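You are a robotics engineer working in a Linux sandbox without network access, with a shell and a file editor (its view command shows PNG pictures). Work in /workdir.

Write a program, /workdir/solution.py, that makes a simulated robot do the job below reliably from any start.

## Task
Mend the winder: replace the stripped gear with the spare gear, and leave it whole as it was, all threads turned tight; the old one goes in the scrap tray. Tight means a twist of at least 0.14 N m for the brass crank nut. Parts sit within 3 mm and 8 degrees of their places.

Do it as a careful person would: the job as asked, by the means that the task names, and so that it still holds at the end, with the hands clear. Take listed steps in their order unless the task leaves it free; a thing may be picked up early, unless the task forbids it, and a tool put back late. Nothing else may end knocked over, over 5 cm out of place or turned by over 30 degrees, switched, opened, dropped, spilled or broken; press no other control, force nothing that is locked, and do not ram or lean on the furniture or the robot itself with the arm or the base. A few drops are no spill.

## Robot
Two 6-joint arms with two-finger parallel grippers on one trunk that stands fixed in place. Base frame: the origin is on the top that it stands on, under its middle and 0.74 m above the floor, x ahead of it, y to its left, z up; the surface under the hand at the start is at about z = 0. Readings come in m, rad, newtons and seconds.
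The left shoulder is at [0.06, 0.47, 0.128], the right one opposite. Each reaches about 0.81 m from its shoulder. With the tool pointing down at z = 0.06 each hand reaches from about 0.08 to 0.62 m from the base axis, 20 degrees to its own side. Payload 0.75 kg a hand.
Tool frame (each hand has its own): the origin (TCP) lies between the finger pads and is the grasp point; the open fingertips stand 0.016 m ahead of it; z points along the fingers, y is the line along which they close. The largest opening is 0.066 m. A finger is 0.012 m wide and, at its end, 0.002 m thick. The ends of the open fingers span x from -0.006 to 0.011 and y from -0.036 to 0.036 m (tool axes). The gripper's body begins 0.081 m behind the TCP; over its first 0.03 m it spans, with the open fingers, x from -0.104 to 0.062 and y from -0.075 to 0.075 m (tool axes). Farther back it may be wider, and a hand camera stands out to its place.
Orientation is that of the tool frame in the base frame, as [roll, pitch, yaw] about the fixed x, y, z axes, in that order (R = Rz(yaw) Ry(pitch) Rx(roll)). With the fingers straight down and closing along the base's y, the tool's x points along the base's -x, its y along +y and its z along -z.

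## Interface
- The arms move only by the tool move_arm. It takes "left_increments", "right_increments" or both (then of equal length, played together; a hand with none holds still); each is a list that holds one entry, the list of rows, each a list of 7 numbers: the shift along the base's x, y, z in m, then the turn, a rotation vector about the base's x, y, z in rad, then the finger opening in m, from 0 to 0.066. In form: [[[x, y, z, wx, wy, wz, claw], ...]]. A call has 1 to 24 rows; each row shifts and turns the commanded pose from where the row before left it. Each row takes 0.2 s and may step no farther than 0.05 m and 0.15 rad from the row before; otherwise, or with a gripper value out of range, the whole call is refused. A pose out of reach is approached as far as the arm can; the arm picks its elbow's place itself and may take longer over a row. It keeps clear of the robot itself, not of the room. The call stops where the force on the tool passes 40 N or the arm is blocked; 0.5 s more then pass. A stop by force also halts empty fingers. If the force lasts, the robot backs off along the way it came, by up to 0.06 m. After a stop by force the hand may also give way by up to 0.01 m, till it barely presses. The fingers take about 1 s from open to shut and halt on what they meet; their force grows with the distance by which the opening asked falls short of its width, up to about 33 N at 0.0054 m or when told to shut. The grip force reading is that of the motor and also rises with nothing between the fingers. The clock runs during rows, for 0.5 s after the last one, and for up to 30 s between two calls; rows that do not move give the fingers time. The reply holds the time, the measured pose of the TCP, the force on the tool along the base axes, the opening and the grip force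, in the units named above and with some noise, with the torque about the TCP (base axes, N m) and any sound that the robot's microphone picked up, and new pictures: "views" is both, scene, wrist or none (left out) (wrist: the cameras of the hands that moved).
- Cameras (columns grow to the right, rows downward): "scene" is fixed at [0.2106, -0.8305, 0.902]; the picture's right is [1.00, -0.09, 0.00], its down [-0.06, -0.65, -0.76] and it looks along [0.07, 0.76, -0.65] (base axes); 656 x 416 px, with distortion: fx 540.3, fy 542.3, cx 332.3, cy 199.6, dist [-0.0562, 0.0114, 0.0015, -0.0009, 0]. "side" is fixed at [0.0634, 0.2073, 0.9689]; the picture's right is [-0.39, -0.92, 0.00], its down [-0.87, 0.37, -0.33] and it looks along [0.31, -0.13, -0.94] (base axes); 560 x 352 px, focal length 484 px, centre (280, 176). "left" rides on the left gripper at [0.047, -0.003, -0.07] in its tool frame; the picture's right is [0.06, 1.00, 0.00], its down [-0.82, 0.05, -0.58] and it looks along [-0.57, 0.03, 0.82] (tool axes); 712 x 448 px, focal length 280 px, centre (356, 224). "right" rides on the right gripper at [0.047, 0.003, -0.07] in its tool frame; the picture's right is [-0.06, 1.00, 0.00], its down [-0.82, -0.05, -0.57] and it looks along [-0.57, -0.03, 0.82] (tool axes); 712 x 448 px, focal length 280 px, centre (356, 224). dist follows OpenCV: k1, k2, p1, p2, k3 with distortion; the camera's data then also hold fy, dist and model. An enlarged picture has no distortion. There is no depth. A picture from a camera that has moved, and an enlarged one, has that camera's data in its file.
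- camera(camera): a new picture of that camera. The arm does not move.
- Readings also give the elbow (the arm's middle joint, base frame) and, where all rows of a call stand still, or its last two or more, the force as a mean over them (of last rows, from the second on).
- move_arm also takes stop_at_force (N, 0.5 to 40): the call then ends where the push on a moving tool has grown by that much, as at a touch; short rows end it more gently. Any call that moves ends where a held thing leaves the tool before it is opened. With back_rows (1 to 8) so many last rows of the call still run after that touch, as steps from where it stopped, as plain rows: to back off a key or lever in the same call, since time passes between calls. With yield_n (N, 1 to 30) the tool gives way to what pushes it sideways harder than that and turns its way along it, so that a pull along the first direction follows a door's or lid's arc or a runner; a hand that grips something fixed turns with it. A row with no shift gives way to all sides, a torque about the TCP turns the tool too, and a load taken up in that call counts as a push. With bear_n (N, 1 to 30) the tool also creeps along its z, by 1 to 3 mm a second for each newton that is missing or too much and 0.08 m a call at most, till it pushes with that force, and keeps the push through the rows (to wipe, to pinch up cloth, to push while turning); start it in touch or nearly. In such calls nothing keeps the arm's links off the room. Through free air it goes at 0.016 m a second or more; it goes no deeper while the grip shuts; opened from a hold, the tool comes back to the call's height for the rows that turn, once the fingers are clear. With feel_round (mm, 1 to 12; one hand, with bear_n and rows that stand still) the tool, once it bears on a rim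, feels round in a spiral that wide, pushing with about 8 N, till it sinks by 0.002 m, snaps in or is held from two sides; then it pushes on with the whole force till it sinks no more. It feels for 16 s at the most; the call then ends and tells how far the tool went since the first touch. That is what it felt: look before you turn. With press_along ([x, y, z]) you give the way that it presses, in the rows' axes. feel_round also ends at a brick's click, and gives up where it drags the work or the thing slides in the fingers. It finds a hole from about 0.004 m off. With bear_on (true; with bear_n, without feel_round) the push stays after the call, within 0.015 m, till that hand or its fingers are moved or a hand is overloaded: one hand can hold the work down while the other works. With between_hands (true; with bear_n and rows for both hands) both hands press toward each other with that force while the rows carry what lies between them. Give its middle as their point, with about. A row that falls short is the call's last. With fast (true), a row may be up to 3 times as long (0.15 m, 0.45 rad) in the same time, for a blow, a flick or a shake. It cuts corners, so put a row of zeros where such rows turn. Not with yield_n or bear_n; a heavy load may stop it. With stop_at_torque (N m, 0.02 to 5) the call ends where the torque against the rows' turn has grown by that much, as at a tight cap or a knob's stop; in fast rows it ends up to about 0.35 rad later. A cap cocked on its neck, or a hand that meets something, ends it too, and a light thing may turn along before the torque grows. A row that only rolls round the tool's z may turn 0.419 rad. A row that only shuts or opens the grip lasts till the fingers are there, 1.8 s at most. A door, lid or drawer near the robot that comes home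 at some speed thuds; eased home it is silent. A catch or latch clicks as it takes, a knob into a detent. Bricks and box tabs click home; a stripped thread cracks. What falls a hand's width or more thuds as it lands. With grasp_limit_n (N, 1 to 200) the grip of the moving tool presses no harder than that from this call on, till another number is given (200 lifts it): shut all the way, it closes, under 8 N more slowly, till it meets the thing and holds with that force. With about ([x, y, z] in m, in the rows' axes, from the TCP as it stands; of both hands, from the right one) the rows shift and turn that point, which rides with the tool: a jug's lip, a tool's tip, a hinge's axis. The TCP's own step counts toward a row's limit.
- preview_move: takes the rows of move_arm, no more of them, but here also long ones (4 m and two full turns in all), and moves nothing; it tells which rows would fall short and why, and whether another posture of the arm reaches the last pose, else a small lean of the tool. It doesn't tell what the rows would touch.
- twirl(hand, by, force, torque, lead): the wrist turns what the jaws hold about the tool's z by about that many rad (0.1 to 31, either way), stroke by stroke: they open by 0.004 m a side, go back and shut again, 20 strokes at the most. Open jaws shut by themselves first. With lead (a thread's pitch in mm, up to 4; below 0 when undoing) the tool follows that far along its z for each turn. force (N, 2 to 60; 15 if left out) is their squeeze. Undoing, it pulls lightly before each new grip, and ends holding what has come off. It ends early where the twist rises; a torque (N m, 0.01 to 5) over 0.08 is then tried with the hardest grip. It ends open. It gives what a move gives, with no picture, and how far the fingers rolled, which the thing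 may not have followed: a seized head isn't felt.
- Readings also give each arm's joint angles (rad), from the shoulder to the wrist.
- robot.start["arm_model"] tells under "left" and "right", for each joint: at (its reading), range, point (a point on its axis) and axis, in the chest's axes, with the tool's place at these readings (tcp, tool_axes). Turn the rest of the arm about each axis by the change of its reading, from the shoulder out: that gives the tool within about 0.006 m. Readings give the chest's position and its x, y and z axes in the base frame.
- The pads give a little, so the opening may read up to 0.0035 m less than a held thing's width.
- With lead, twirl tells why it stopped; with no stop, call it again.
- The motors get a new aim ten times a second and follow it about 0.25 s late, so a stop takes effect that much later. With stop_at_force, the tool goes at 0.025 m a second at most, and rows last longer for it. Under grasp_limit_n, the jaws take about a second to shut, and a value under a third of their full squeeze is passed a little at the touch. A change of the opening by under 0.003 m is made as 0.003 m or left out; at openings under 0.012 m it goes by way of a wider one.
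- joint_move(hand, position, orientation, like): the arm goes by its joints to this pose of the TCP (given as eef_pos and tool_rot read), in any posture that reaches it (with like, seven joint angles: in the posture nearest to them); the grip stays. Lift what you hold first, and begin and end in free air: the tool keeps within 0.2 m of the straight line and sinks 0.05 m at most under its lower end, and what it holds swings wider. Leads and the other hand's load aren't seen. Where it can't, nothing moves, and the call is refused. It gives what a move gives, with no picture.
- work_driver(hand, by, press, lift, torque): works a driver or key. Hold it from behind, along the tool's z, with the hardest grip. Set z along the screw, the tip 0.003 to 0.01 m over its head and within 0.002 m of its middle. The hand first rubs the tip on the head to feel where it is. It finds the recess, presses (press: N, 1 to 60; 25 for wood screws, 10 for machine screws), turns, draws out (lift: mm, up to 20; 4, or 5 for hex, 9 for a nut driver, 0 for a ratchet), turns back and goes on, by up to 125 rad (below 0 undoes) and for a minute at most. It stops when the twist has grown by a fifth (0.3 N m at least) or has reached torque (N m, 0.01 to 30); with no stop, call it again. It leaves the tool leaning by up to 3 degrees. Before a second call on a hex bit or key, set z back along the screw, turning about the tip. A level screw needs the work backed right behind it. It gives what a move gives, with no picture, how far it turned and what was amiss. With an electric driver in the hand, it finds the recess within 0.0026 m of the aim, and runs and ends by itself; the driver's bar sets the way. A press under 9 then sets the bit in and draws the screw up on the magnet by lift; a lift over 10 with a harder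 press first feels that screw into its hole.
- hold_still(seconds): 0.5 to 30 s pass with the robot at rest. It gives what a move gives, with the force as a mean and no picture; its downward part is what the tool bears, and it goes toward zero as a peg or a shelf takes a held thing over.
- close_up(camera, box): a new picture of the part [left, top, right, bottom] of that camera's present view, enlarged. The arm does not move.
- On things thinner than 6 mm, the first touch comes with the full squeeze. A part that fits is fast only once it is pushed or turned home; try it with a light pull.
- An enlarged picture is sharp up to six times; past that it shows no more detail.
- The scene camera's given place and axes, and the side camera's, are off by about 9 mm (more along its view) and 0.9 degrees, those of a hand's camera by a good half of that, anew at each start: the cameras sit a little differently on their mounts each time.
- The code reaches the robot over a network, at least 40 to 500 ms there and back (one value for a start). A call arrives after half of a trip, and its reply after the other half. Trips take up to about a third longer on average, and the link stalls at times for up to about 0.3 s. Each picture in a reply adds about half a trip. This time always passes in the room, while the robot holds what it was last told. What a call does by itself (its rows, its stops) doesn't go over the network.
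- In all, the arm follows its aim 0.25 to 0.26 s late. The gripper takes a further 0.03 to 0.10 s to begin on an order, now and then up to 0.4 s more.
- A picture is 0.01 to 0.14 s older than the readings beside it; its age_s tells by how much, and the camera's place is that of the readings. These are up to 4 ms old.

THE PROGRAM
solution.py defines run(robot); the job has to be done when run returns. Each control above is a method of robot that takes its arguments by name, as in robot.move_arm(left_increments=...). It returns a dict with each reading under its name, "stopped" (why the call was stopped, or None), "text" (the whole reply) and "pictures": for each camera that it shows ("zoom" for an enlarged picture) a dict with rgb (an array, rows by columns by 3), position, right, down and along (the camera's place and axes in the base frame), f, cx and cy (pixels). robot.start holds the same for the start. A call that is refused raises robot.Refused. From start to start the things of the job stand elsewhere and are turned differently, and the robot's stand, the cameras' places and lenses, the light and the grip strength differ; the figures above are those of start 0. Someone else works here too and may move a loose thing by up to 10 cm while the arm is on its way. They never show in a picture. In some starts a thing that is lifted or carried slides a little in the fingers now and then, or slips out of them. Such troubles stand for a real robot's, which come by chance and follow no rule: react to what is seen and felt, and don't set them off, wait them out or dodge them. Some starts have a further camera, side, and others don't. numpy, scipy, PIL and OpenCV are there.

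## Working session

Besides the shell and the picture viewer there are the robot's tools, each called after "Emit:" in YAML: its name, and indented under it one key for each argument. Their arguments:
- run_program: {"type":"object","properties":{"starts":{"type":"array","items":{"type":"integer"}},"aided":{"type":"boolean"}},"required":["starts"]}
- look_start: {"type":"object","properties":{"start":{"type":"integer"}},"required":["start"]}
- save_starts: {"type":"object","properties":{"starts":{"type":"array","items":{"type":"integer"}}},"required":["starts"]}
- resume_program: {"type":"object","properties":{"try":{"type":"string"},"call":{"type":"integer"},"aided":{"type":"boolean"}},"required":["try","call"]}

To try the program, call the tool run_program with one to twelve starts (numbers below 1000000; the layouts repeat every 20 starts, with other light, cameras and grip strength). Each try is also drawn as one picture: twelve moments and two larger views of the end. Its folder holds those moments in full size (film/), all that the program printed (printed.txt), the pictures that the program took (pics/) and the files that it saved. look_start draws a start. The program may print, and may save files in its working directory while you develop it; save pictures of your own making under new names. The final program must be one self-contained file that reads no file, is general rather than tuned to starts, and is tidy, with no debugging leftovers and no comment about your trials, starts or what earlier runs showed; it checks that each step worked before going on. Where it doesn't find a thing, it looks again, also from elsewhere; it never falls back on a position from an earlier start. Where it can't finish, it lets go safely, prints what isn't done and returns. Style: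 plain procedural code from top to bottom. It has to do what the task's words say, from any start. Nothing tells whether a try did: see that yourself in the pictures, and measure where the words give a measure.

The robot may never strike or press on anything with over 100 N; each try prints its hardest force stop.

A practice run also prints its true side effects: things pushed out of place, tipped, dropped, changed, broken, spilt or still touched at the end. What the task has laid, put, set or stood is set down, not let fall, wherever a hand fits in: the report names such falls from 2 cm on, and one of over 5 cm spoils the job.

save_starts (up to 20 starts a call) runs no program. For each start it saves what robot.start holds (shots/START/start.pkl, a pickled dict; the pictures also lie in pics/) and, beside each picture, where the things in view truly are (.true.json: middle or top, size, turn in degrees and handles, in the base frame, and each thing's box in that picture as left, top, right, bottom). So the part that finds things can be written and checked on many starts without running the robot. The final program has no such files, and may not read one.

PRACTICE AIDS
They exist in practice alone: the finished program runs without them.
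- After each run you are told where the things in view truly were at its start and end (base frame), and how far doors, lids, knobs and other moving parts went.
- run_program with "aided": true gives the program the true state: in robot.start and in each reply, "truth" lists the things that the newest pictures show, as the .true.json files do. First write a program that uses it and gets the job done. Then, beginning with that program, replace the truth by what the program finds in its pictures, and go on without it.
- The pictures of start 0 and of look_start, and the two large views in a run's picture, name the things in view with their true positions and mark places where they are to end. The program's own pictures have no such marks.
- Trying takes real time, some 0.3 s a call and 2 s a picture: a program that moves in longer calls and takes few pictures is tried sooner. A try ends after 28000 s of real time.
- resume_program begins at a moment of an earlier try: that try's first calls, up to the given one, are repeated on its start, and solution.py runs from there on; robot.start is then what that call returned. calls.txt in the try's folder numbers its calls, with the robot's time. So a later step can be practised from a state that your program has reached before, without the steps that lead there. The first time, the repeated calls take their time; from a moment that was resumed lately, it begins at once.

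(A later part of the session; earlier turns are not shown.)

Emit:
run_program:
  starts: [25,26,28,29,31,35,37,39]

```text
start 25: the program ran to its end; ended at 1528 s after 692 calls; force stops 0; side effects: none; picture: runs/036_start25/film.png
truly, at the start (base frame, m): wool winder base middle [0.191, 0.092, 0.05], turned -100.0 degrees; large black gear middle [0.183, 0.042, 0.042], turned -100.0 degrees; spare gear middle [0.213, -0.122, 0.013], turned -90.0 degrees; red gear cover middle [0.189, 0.078, 0.033], turned -100.0 degrees; white winding cone middle [0.199, 0.135, 0.097], turned -100.0 degrees; red crank middle [0.18, 0.027, 0.071], turned -100.0 degrees; brass crank nut middle [0.183, 0.042, 0.076], turned -100.0 degrees; winder scrap top [0.412, -0.122, 0.004], turned -81.0 degrees; yellow spares tray middle [0.213, -0.122, 0.007], turned -90.0 degrees; scrap tray middle [0.412, -0.122, 0.013], turned -81.0 degrees; blue tray middle [0.322, 0.426, 0.007], turned -94.0 degrees; wool winder leaflet middle [0.606, 0.118, 0.133], turned -90.0 degrees; yellow corner tile middle [0.01, 0.11, 0.012], turned -91.0 degrees; red point tile middle [0.01, 0.31, 0.012], turned 131.0 degrees
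truly, at the end (base frame, m): wool winder base middle [0.189, 0.092, 0.05], turned -101.0 degrees; large black gear middle [0.18, 0.042, 0.042], turned -101.0 degrees; spare gear middle [0.191, 0.099, 0.024], turned 168.0 degrees; red gear cover middle [0.187, 0.078, 0.033], turned -101.0 degrees; white winding cone middle [0.197, 0.135, 0.097], turned -102.0 degrees; red crank middle [0.2, 0.051, 0.062], turned -78.0 degrees; brass crank nut middle [0.278, 0.506, 0.012], turned -41.0 degrees; stripped gear middle [0.414, -0.123, 0.012], turned 40.0 degrees; winder scrap top [0.412, -0.122, 0.004], turned -81.0 degrees; yellow t-shirt middle [0.3, -0.429, 0.04], its own corners (two of the hem, then the upper outer ends) [[0.287, -0.46, 0.012], [0.297, -0.402, 0.007], [0.271, -0.344, 0.006], [0.354, -0.48, 0.006]], the middle of its top edge [0.304, -0.387, 0.051], 17% lying open; blue tray middle [0.322, 0.426, 0.007], turned -94.0 degrees; cream sewing basket middle [0.402, -0.422, 0.028], turned -90.0 degrees; pink t-shirt middle [0.503, -0.425, 0.037], its own corners (two of the hem, then the upper outer ends) [[0.459, -0.425, 0.006], [0.504, -0.438, 0.006], [0.554, -0.502, 0.006], [0.496, -0.322, 0.009]], the middle of its top edge [0.553, -0.396, 0.007], 20% lying open; red point tile middle [0.01, 0.31, 0.012], turned 131.0 degrees; yellow spares tray middle [0.213, -0.122, 0.007], turned -90.0 degrees; scrap tray middle [0.412, -0.122, 0.013], turned -81.0 degrees
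the crank has left the fingers; trying again
the crank lay askew in the fingers; trying again
the spare gear has left the fingers; trying again
the cover has left the fingers; trying again
the crank has left the fingers; trying again
Stopping, because the crank cannot be found. Not done: fit the crank, fit the nut, tighten the nut.

start 26: the program ran to its end; ended at 1402 s after 733 calls; force stops 0; side effects: none; picture: runs/036_start26/film.png
truly, at the start (base frame, m): wool winder base middle [0.37, 0.087, 0.05], turned -131.0 degrees; large black gear middle [0.337, 0.05, 0.042], turned -131.0 degrees; spare gear middle [0.239, -0.129, 0.013], turned -72.0 degrees; red gear cover middle [0.36, 0.077, 0.033], turned -131.0 degrees; white winding cone middle [0.399, 0.12, 0.097], turned -131.0 degrees; red crank middle [0.326, 0.038, 0.071], turned -131.0 degrees; brass crank nut middle [0.337, 0.05, 0.076], turned -131.0 degrees; winder scrap top [0.425, -0.115, 0.004], turned -99.0 degrees; scrap tray middle [0.425, -0.115, 0.013], turned -99.0 degrees; yellow spares tray middle [0.239, -0.129, 0.007], turned -72.0 degrees; wool winder leaflet middle [0.61, 0.13, 0.133], turned -90.0 degrees; blue tray middle [0.326, 0.433, 0.007], turned -104.0 degrees; yellow t-shirt middle [0.3, -0.43, 0.04], its own corners (two of the hem, then the upper outer ends) [[0.287, -0.46, 0.012], [0.296, -0.402, 0.007], [0.271, -0.344, 0.006], [0.354, -0.48, 0.006]], the middle of its top edge [0.304, -0.387, 0.051], 17% lying open; cream sewing basket middle [0.402, -0.422, 0.028], turned -90.0 degrees; pink t-shirt middle [0.503, -0.425, 0.037], its own corners (two of the hem, then the upper outer ends) [[0.459, -0.426, 0.006], [0.504, -0.439, 0.006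], [0.553, -0.503, 0.006], [0.495, -0.322, 0.009]], the middle of its top edge [0.553, -0.396, 0.007], 20% lying open
truly, at the end (base frame, m): wool winder base middle [0.367, 0.087, 0.05], turned -133.0 degrees; large black gear middle [0.333, 0.051, 0.042], turned -132.0 degrees; spare gear middle [0.372, 0.092, 0.024], turned -116.0 degrees; red gear cover middle [0.358, 0.077, 0.033], turned -133.0 degrees; white winding cone middle [0.396, 0.12, 0.097], turned -112.0 degrees; red crank middle [0.322, 0.039, 0.071], turned -132.0 degrees; brass crank nut middle [0.333, 0.051, 0.076], turned -70.0 degrees; stripped gear middle [0.426, -0.114, 0.012], turned 27.0 degrees; winder scrap top [0.425, -0.115, 0.004], turned -99.0 degrees; yellow t-shirt middle [0.3, -0.43, 0.04], its own corners (two of the hem, then the upper outer ends) [[0.287, -0.46, 0.012], [0.296, -0.402, 0.007], [0.271, -0.344, 0.006], [0.354, -0.48, 0.006]], the middle of its top edge [0.304, -0.387, 0.051], 17% lying open; blue tray middle [0.326, 0.433, 0.007], turned -104.0 degrees; cream sewing basket middle [0.402, -0.422, 0.028], turned -90.0 degrees; pink t-shirt middle [0.503, -0.425, 0.037], its own corners (two of the hem, then the upper outer ends) [[0.459, -0.426, 0.006], [0.504, -0.439, 0.006], [0.553, -0.503, 0.006], [0.495, -0.322, 0.009]], the middle of its top edge [0.553, -0.396, 0.007], 20% lying open; red point tile middle [0.01, 0.31, 0.012], turned 131.0 degrees; yellow spares tray middle [0.239, -0.129, 0.007], turned -72.0 degrees
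the nut has left the fingers; trying again
the cone has left the fingers; trying again
the stripped gear has left the fingers; trying again
the spare gear has left the fingers; trying again
the cover has left the fingers; trying again
The winder is mended, and the stripped gear is in the scrap tray.

start 28: the program ran to its end; ended at 544 s after 297 calls; force stops 0; side effects: winder worn is still touched; picture: runs/036_start28/film.png
truly, at the start (base frame, m): wool winder base middle [0.229, 0.139, 0.05], turned -114.0 degrees; large black gear middle [0.208, 0.093, 0.042], turned -114.0 degrees; spare gear middle [0.235, -0.072, 0.013], turned -100.0 degrees; red gear cover middle [0.223, 0.126, 0.033], turned -114.0 degrees; white winding cone middle [0.247, 0.179, 0.097], turned -114.0 degrees; red crank middle [0.202, 0.079, 0.071], turned -114.0 degrees; brass crank nut middle [0.208, 0.093, 0.076], turned -114.0 degrees; winder scrap top [0.417, -0.106, 0.004], turned -119.0 degrees; yellow t-shirt middle [0.3, -0.43, 0.04], its own corners (two of the hem, then the upper outer ends) [[0.287, -0.46, 0.012], [0.296, -0.402, 0.007], [0.271, -0.344, 0.006], [0.354, -0.48, 0.006]], the middle of its top edge [0.304, -0.387, 0.051], 17% lying open; cream sewing basket middle [0.402, -0.422, 0.028], turned -90.0 degrees; blue tray middle [0.344, 0.404, 0.007], turned -89.0 degrees; pink t-shirt middle [0.503, -0.425, 0.037], its own corners (two of the hem, then the upper outer ends) [[0.459, -0.426, 0.006], [0.504, -0.439, 0.006], [0.553, -0.503, 0.006], [0.495, -0.322, 0.009]], the middle of its top edge [0.553, -0.396, 0.007], 20% lying open; red point tile middle [0.01, 0.31, 0.012], turned 131.0 degrees; wool winder leaflet middle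 [0.61, 0.13, 0.133], turned -90.0 degrees
truly, at the end (base frame, m): wool winder base middle [0.227, 0.14, 0.05], turned -116.0 degrees; large black gear middle [0.205, 0.095, 0.042], turned -116.0 degrees; spindle pinion middle [0.246, 0.18, 0.041], turned -116.0 degrees; spare gear middle [0.235, -0.072, 0.013], turned -100.0 degrees; red gear cover middle [0.337, 0.37, 0.022], turned -180.0 degrees; white winding cone middle [0.094, 0.19, 0.045], turned -180.0 degrees; red crank middle [0.358, 0.071, 0.019], turned -60.0 degrees; brass crank nut middle [0.305, 0.476, 0.012], turned 72.0 degrees; stripped gear middle [0.338, 0.634, 0.196], turned 176.0 degrees; winder scrap top [0.417, -0.106, 0.004], turned -119.0 degrees; yellow t-shirt middle [0.3, -0.43, 0.04], its own corners (two of the hem, then the upper outer ends) [[0.287, -0.46, 0.012], [0.296, -0.402, 0.007], [0.271, -0.344, 0.006], [0.354, -0.48, 0.006]], the middle of its top edge [0.304, -0.387, 0.051], 17% lying open; cream sewing basket middle [0.402, -0.422, 0.028], turned -90.0 degrees; blue tray middle [0.344, 0.404, 0.007], turned -89.0 degrees; pink t-shirt middle [0.503, -0.425, 0.037], its own corners (two of the hem, then the upper outer ends) [[0.459, -0.426, 0.006], [0.504, -0.439, 0.006], [0.553, -0.503, 0.006], [0.495, -0.322, 0.009]], the middle of its top edge [0.553, -0.396, 0.007], 20% lying open
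 row 3 (left hand): the arm was blocked (forearm on something outside); the commanded pose is now the measured one; trying again
the left arm was stopped: stopped in row 3 (left hand): the arm was blocked; the commanded pose is now the measured one; trying again
Stopping, because it has gone wrong too often. Not done: put the stripped gear in the scrap tray, fit the spare gear, fit the cover, fit the cone, fit the crank, fit the nut, tighten the nut.
the left arm was stopped: stopped in row 3 (left hand): the arm was blocked (forearm on something outside); the commanded pose is now the measured one; trying again
the left arm was stopped: stopped in row 3 (left hand): the arm was blocked (forearm on something outside); the commanded pose is now the measured one; trying again
the left arm was stopped: stopped in row 3 (left hand): the arm was blocked (forearm on something outside); the commanded pose is now the measured one; trying again
the left arm was stopped: stopped in row 3 (left hand): the arm was blocked (forearm on something outside); the commanded pose is now the measured one; trying again
the left arm was stopped: stopped in row 3 (left hand): the arm was blocked (forearm on something outside); the commanded pose is now the measured one; trying again
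the left arm was stopped: stopped in row 3 (left hand): the arm was blocked (forearm on something outside); the commanded pose is now the measured one; trying again
the left arm was stopped: stopped in row 3 (left hand): the arm was blocked (forearm on something outside); the commanded pose is now the measured one; trying again
the left arm was stopped: stopped in row 3 (left hand): the arm was blocked (forearm on something outside); the commanded pose is now the measured one; trying again
the left arm was stopped: stopped in row 3 (left hand): the arm was blocked (forearm on something outside); the commanded pose is now the measured one; trying again
the left arm was stopped: stopped in row 3 (left hand): the arm was blocked (forearm on something outside); the commanded pose is now the measured one; trying again
the left arm was stopped: stopped in row 3 (left hand): the arm was blocked (forearm on something outside); the commanded pose is now the measured one; trying again
the left arm was stopped: stopped in row 4 (left hand): the arm was blocked (forearm on something outside); the commanded pose is now the measured one; trying again
The left hand is not clear, because it has gone wrong too often.

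start 29: the program ran to its end; ended at 759 s after 303 calls; force stops 0; side effects: none; picture: runs/036_start29/film.png
truly, at the start (base frame, m): wool winder base middle [0.372, 0.129, 0.05], turned -78.0 degrees; large black gear middle [0.383, 0.08, 0.042], turned -78.0 degrees; spare gear middle [0.231, -0.1, 0.013], turned -128.0 degrees; red gear cover middle [0.375, 0.115, 0.033], turned -78.0 degrees; white winding cone middle [0.363, 0.172, 0.097], turned -78.0 degrees; red crank middle [0.386, 0.065, 0.071], turned -78.0 degrees; brass crank nut middle [0.383, 0.08, 0.076], turned -78.0 degrees; winder scrap top [0.423, -0.117, 0.004], turned -87.0 degrees; scrap tray middle [0.423, -0.117, 0.013], turned -87.0 degrees; yellow spares tray middle [0.231, -0.1, 0.007], turned -128.0 degrees; blue tray middle [0.312, 0.408, 0.007], turned -97.0 degrees; wool winder leaflet middle [0.595, 0.141, 0.133], turned -88.0 degrees; yellow t-shirt middle [0.3, -0.429, 0.04], its own corners (two of the hem, then the upper outer ends) [[0.287, -0.46, 0.012], [0.297, -0.402, 0.007], [0.271, -0.344, 0.006], [0.354, -0.48, 0.006]], the middle of its top edge [0.304, -0.387, 0.051], 17% lying open; red point tile middle [0.01, 0.31, 0.012], turned 131.0 degrees; yellow corner tile middle [0.01, 0.11, 0.012], turned -91.0 degrees; cream sewing basket middle [0.402, -0.422, 0.028], turned -90.0 degrees
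truly, at the end (base frame, m): wool winder base middle [0.371, 0.128, 0.05], turned -78.0 degrees; large black gear middle [0.381, 0.08, 0.042], turned -78.0 degrees; spare gear middle [0.231, -0.1, 0.013], turned -128.0 degrees; red gear cover middle [0.374, 0.115, 0.033], turned -78.0 degrees; white winding cone middle [0.362, 0.172, 0.097], turned -78.0 degrees; red crank middle [0.385, 0.064, 0.071], turned -78.0 degrees; brass crank nut middle [0.375, 0.107, 0.05], turned -44.0 degrees; winder scrap top [0.423, -0.117, 0.004], turned -87.0 degrees; yellow t-shirt middle [0.3, -0.429, 0.04], its own corners (two of the hem, then the upper outer ends) [[0.287, -0.46, 0.012], [0.297, -0.402, 0.007], [0.271, -0.344, 0.006], [0.354, -0.48, 0.006]], the middle of its top edge [0.304, -0.387, 0.051], 17% lying open; blue tray middle [0.312, 0.408, 0.007], turned -97.0 degrees; cream sewing basket middle [0.402, -0.422, 0.028], turned -90.0 degrees; pink t-shirt middle [0.503, -0.425, 0.037], its own corners (two of the hem, then the upper outer ends) [[0.459, -0.425, 0.006], [0.504, -0.438, 0.006], [0.554, -0.502, 0.006], [0.496, -0.322, 0.009]], the middle of its top edge [0.553, -0.396, 0.007], 20% lying open; red point tile middle [0.01, 0.31, 0.012], turned 131.0 degrees; yellow spares tray middle [0.231, -0.1, 0.007], turned -128.0 degrees
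the nut has left the fingers; trying again
Stopping, because the nut cannot be found. Not done: take the nut off, take the crank off, take the cone off, take the cover off, put the stripped gear in the scrap tray, fit the spare gear, fit the cover, fit the cone, fit the crank, fit the nut, tighten the nut.

start 31: the program ran to its end; ended at 1416 s after 676 calls; force stops 0; side effects: none; picture: runs/036_start31/film.png
truly, at the start (base frame, m): wool winder base middle [0.343, 0.083, 0.05], turned -93.0 degrees; large black gear middle [0.341, 0.033, 0.042], turned -93.0 degrees; spare gear middle [0.241, -0.125, 0.013], turned -107.0 degrees; red gear cover middle [0.343, 0.069, 0.033], turned -93.0 degrees; white winding cone middle [0.346, 0.127, 0.097], turned -93.0 degrees; red crank middle [0.34, 0.017, 0.071], turned -93.0 degrees; brass crank nut middle [0.341, 0.033, 0.076], turned -93.0 degrees; winder scrap top [0.429, -0.127, 0.004], turned -87.0 degrees; scrap tray middle [0.429, -0.127, 0.013], turned -87.0 degrees; yellow spares tray middle [0.241, -0.125, 0.007], turned -107.0 degrees; wool winder leaflet middle [0.609, 0.147, 0.133], turned -88.0 degrees; blue tray middle [0.317, 0.423, 0.007], turned -98.0 degrees; yellow t-shirt middle [0.3, -0.429, 0.04], its own corners (two of the hem, then the upper outer ends) [[0.287, -0.46, 0.012], [0.297, -0.402, 0.007], [0.271, -0.344, 0.006], [0.354, -0.48, 0.006]], the middle of its top edge [0.304, -0.387, 0.051], 17% lying open; yellow corner tile middle [0.01, 0.11, 0.012], turned -91.0 degrees; cream sewing basket middle [0.402, -0.422, 0.028], turned -90.0 degrees; red point tile middle [0.01, 0.31, 0.012], turned 131.0 degrees
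truly, at the end (base frame, m): wool winder base middle [0.342, 0.082, 0.05], turned -94.0 degrees; large black gear middle [0.339, 0.032, 0.042], turned -94.0 degrees; spare gear middle [0.342, 0.09, 0.024], turned -80.0 degrees; red gear cover middle [0.34, 0.068, 0.033], turned -94.0 degrees; white winding cone middle [0.345, 0.126, 0.097], turned -51.0 degrees; red crank middle [0.338, 0.016, 0.071], turned -94.0 degrees; brass crank nut middle [0.338, 0.032, 0.076], turned -39.0 degrees; stripped gear middle [0.429, -0.125, 0.012], turned -57.0 degrees; winder scrap top [0.429, -0.127, 0.004], turned -87.0 degrees; yellow t-shirt middle [0.3, -0.429, 0.04], its own corners (two of the hem, then the upper outer ends) [[0.287, -0.46, 0.012], [0.297, -0.402, 0.007], [0.271, -0.344, 0.006], [0.354, -0.48, 0.006]], the middle of its top edge [0.304, -0.387, 0.051], 17% lying open; blue tray middle [0.317, 0.423, 0.007], turned -98.0 degrees; cream sewing basket middle [0.402, -0.422, 0.028], turned -90.0 degrees; pink t-shirt middle [0.503, -0.425, 0.037], its own corners (two of the hem, then the upper outer ends) [[0.459, -0.425, 0.006], [0.504, -0.438, 0.006], [0.554, -0.502, 0.006], [0.496, -0.322, 0.009]], the middle of its top edge [0.553, -0.396, 0.007], 20% lying open; red point tile middle [0.01, 0.31, 0.012], turned 131.0 degrees; yellow spares tray middle [0.241, -0.125, 0.007], turned -107.0 degrees
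the crank has left the fingers; trying again
the crank lay askew in the fingers; trying again
the cover has left the fingers; trying again
The winder is mended, and the stripped gear is in the scrap tray.

start 35: the program ran to its end; ended at 1536 s after 840 calls; force stops 0; side effects: none; picture: runs/036_start35/film.png
truly, at the start (base frame, m): wool winder base middle [0.31, -0.099, 0.05], turned -137.0 degrees; large black gear middle [0.274, -0.133, 0.042], turned -137.0 degrees; spare gear middle [0.219, -0.315, 0.013], turned -92.0 degrees; red gear cover middle [0.3, -0.109, 0.033], turned -137.0 degrees; white winding cone middle [0.342, -0.069, 0.097], turned -137.0 degrees; red crank middle [0.262, -0.144, 0.071], turned -137.0 degrees; brass crank nut middle [0.274, -0.133, 0.076], turned -137.0 degrees; winder scrap top [0.443, -0.296, 0.004], turned -92.0 degrees; yellow spares tray middle [0.219, -0.315, 0.007], turned -92.0 degrees; scrap tray middle [0.443, -0.296, 0.013], turned -92.0 degrees; blue tray middle [0.312, 0.252, 0.007], turned -75.0 degrees; yellow t-shirt middle [0.301, -0.629, 0.04], its own corners (two of the hem, then the upper outer ends) [[0.287, -0.66, 0.012], [0.297, -0.602, 0.007], [0.271, -0.544, 0.006], [0.354, -0.68, 0.006]], the middle of its top edge [0.304, -0.587, 0.051], 17% lying open
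truly, at the end (base frame, m): wool winder base middle [0.308, -0.1, 0.05], turned -137.0 degrees; large black gear middle [0.272, -0.134, 0.042], turned -138.0 degrees; spare gear middle [0.313, -0.095, 0.024], turned -72.0 degrees; red gear cover middle [0.298, -0.109, 0.033], turned -137.0 degrees; white winding cone middle [0.34, -0.071, 0.097], turned -112.0 degrees; red crank middle [0.26, -0.144, 0.071], turned -139.0 degrees; brass crank nut middle [0.271, -0.133, 0.076], turned 49.0 degrees; stripped gear middle [0.448, -0.297, 0.012], turned -150.0 degrees; winder scrap top [0.447, -0.296, 0.004], turned -89.0 degrees; yellow spares tray middle [0.219, -0.315, 0.007], turned -92.0 degrees; yellow t-shirt middle [0.301, -0.629, 0.04], its own corners (two of the hem, then the upper outer ends) [[0.287, -0.66, 0.012], [0.297, -0.602, 0.007], [0.271, -0.544, 0.006], [0.354, -0.68, 0.006]], the middle of its top edge [0.304, -0.587, 0.051], 17% lying open; blue tray middle [0.312, 0.252, 0.007], turned -75.0 degrees; cream sewing basket middle [0.402, -0.622, 0.028], turned -90.0 degrees; scrap tray middle [0.447, -0.296, 0.013], turned -89.0 degrees; pink t-shirt middle [0.503, -0.625, 0.037], its own corners (two of the hem, then the upper outer ends) [[0.459, -0.625, 0.006], [0.504, -0.638, 0.006], [0.554, -0.702, 0.006], [0.496, -0.522, 0.009]], the middle of its top edge [0.553, -0.596, 0.007], 20% lying open
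the cone has left the fingers; trying again
the cone lay askew in the fingers; trying again
the spare gear has left the fingers; trying again
the spare gear lay askew in the fingers; trying again
the crank is not where it was; trying again
the crank has left the fingers; trying again
the crank lay askew in the fingers; trying again
the crank lay askew in the fingers; trying again
The winder is mended, and the stripped gear is in the scrap tray.

start 37: the program ran to its end; ended at 1493 s after 779 calls; force stops 0; side effects: none; picture: runs/036_start37/film.png
truly, at the start (base frame, m): wool winder base middle [0.221, 0.084, 0.05], turned -77.0 degrees; large black gear middle [0.232, 0.036, 0.042], turned -77.0 degrees; spare gear middle [0.211, -0.119, 0.013], turned -99.0 degrees; red gear cover middle [0.224, 0.071, 0.033], turned -77.0 degrees; white winding cone middle [0.211, 0.127, 0.097], turned -77.0 degrees; red crank middle [0.236, 0.02, 0.071], turned -77.0 degrees; brass crank nut middle [0.232, 0.036, 0.076], turned -77.0 degrees; winder scrap top [0.406, -0.129, 0.004], turned -95.0 degrees; scrap tray middle [0.406, -0.129, 0.013], turned -95.0 degrees; yellow spares tray middle [0.211, -0.119, 0.007], turned -99.0 degrees; blue tray middle [0.315, 0.405, 0.007], turned -105.0 degrees; wool winder leaflet middle [0.61, 0.13, 0.133], turned -90.0 degrees; red point tile middle [0.01, 0.31, 0.012], turned 131.0 degrees; yellow t-shirt middle [0.3, -0.429, 0.04], its own corners (two of the hem, then the upper outer ends) [[0.287, -0.46, 0.012], [0.297, -0.402, 0.007], [0.271, -0.344, 0.006], [0.354, -0.48, 0.006]], the middle of its top edge [0.304, -0.387, 0.051], 17% lying open; yellow corner tile middle [0.01, 0.11, 0.012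], turned -91.0 degrees; cream sewing basket middle [0.402, -0.422, 0.028], turned -90.0 degrees
truly, at the end (base frame, m): wool winder base middle [0.22, 0.084, 0.05], turned -77.0 degrees; large black gear middle [0.231, 0.035, 0.042], turned -78.0 degrees; spare gear middle [0.218, 0.091, 0.024], turned -147.0 degrees; red gear cover middle [0.224, 0.071, 0.033], turned -77.0 degrees; white winding cone middle [0.211, 0.127, 0.097], turned -98.0 degrees; red crank middle [0.235, 0.02, 0.071], turned -78.0 degrees; brass crank nut middle [0.231, 0.036, 0.076], turned -175.0 degrees; stripped gear middle [0.408, -0.129, 0.012], turned 40.0 degrees; winder scrap top [0.406, -0.129, 0.004], turned -95.0 degrees; yellow t-shirt middle [0.3, -0.429, 0.04], its own corners (two of the hem, then the upper outer ends) [[0.287, -0.46, 0.012], [0.297, -0.402, 0.007], [0.271, -0.344, 0.006], [0.354, -0.48, 0.006]], the middle of its top edge [0.304, -0.387, 0.051], 17% lying open; blue tray middle [0.316, 0.405, 0.007], turned -105.0 degrees; cream sewing basket middle [0.402, -0.422, 0.028], turned -90.0 degrees; pink t-shirt middle [0.503, -0.425, 0.037], its own corners (two of the hem, then the upper outer ends) [[0.459, -0.425, 0.006], [0.504, -0.438, 0.006], [0.554, -0.502, 0.006], [0.496, -0.322, 0.009]], the middle of its top edge [0.553, -0.396, 0.007], 20% lying open; red point tile middle [0.01, 0.31, 0.012], turned 131.0 degrees; yellow spares tray middle [0.211, -0.119, 0.007], turned -99.0 degrees; scrap tray middle [0.406, -0.129, 0.013], turned -95.0 degrees
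the crank has left the fingers; trying again
the cone has left the fingers; trying again
the left arm was stopped: stopped in row 11 (left hand): the held thing left the tool; the commanded pose is now the measured one; trying again
the cover has left the fingers; trying again
the cone is not where it was; trying again
the nut has left the fingers; trying again
The winder is mended, and the stripped gear is in the scrap tray.

start 39: the program ran to its end; ended at 1606 s after 795 calls; force stops 0; side effects: none; picture: runs/036_start39/film.png
truly, at the start (base frame, m): wool winder base middle [0.401, -0.114, 0.05], turned -68.0 degrees; large black gear middle [0.42, -0.161, 0.042], turned -68.0 degrees; spare gear middle [0.222, -0.282, 0.013], turned -102.0 degrees; red gear cover middle [0.406, -0.127, 0.033], turned -68.0 degrees; white winding cone middle [0.384, -0.074, 0.097], turned -68.0 degrees; red crank middle [0.426, -0.175, 0.071], turned -68.0 degrees; brass crank nut middle [0.42, -0.161, 0.076], turned -68.0 degrees; winder scrap top [0.414, -0.349, 0.004], turned -94.0 degrees; yellow spares tray middle [0.222, -0.282, 0.007], turned -102.0 degrees; scrap tray middle [0.414, -0.349, 0.013], turned -94.0 degrees; blue tray middle [0.309, 0.251, 0.007], turned -90.0 degrees; wool winder leaflet middle [0.61, -0.07, 0.133], turned -90.0 degrees; yellow t-shirt middle [0.301, -0.629, 0.04], its own corners (two of the hem, then the upper outer ends) [[0.287, -0.66, 0.012], [0.297, -0.602, 0.007], [0.271, -0.544, 0.006], [0.354, -0.68, 0.006]], the middle of its top edge [0.304, -0.587, 0.051], 17% lying open
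truly, at the end (base frame, m): wool winder base middle [0.403, -0.114, 0.05], turned -67.0 degrees; large black gear middle [0.422, -0.16, 0.042], turned -67.0 degrees; spare gear middle [0.4, -0.107, 0.024], turned 41.0 degrees; red gear cover middle [0.409, -0.128, 0.033], turned -67.0 degrees; white winding cone middle [0.386, -0.074, 0.097], turned -66.0 degrees; red crank middle [0.429, -0.175, 0.071], turned -67.0 degrees; brass crank nut middle [0.423, -0.16, 0.076], turned 114.0 degrees; stripped gear middle [0.416, -0.349, 0.012], turned -76.0 degrees; winder scrap top [0.415, -0.349, 0.004], turned -94.0 degrees; yellow t-shirt middle [0.3, -0.63, 0.04], its own corners (two of the hem, then the upper outer ends) [[0.287, -0.66, 0.012], [0.297, -0.603, 0.007], [0.271, -0.544, 0.006], [0.354, -0.681, 0.006]], the middle of its top edge [0.304, -0.587, 0.051], 17% lying open; yellow spares tray middle [0.222, -0.282, 0.007], turned -102.0 degrees; scrap tray middle [0.415, -0.349, 0.013], turned -94.0 degrees; blue tray middle [0.309, 0.251, 0.007], turned -90.0 degrees; cream sewing basket middle [0.402, -0.622, 0.028], turned -90.0 degrees; pink t-shirt middle [0.503, -0.625, 0.037], its own corners (two of the hem, then the upper outer ends) [[0.459, -0.626, 0.006], [0.504, -0.639, 0.006], [0.554, -0.703, 0.006], [0.496, -0.522, 0.009]], the middle of its top edge [0.553, -0.596, 0.007], 20% lying open
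the nut has left the fingers; trying again
the crank has swung in the fingers; trying again
the crank lay askew in the fingers; trying again
the cover has left the fingers; trying again
the stripped gear has left the fingers; trying again
the cover has left the fingers; trying again
the crank has left the fingers; trying again
the crank lay askew in the fingers; trying again
the nut has left the fingers; trying again
The winder is mended, and the stripped gear is in the scrap tray.
```

```bash
cd /workdir; wc -l dev/p*.py; ls dev
```

```text
  321 dev/p1_geom.py
  315 dev/p2_arm.py
  315 dev/p3_model.py
  138 dev/p3_old.py
   69 dev/p4_parts.py
  177 dev/p5_room.py
  450 dev/p6_handle.py
  191 dev/p7_job.py
 1976 total
W18.pkl
__pycache__
an1.py
an10.py
an11.py
an12.py
an13.py
an14.py
an15.py
an16.py
an17.py
an18.py
an19.py
an2.py
an20.py
an21.py
an22.py
an23.py
an24.py
an25.py
an26.py
an27.py
an28.py
an29.py
an3.py
an30.py
an31.py
an32.py
an33.py
an34.py
an35.py
an36.py
an4.py
an5.py
an6.py
an7.py
an8.py
an9.py
build.py
c1.py
c2.py
calls.py
dbg.py
e1.py
e2.py
ed.py
ed1.py
ed2.py
ed3.py
f1.py
f2.py
f3.py
f4.py
g1.py
g2.py
g3.py
g4.py
g5.py
g6.py
grid.py
kin.py
lg.sh
lint.py
mkres.py
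mm.py
ov.py
p1_geom.py
p2_arm.py
p3_model.py
p3_old.py
p4_parts.py
p5_room.py
p6_handle.py
p7_job.py
rec.py
shapes0.py
shapes1.py
util.py
vw.py
x1.py
x2.py
x3.py
x4.py
x5.py
xlib.py
xp.py
```

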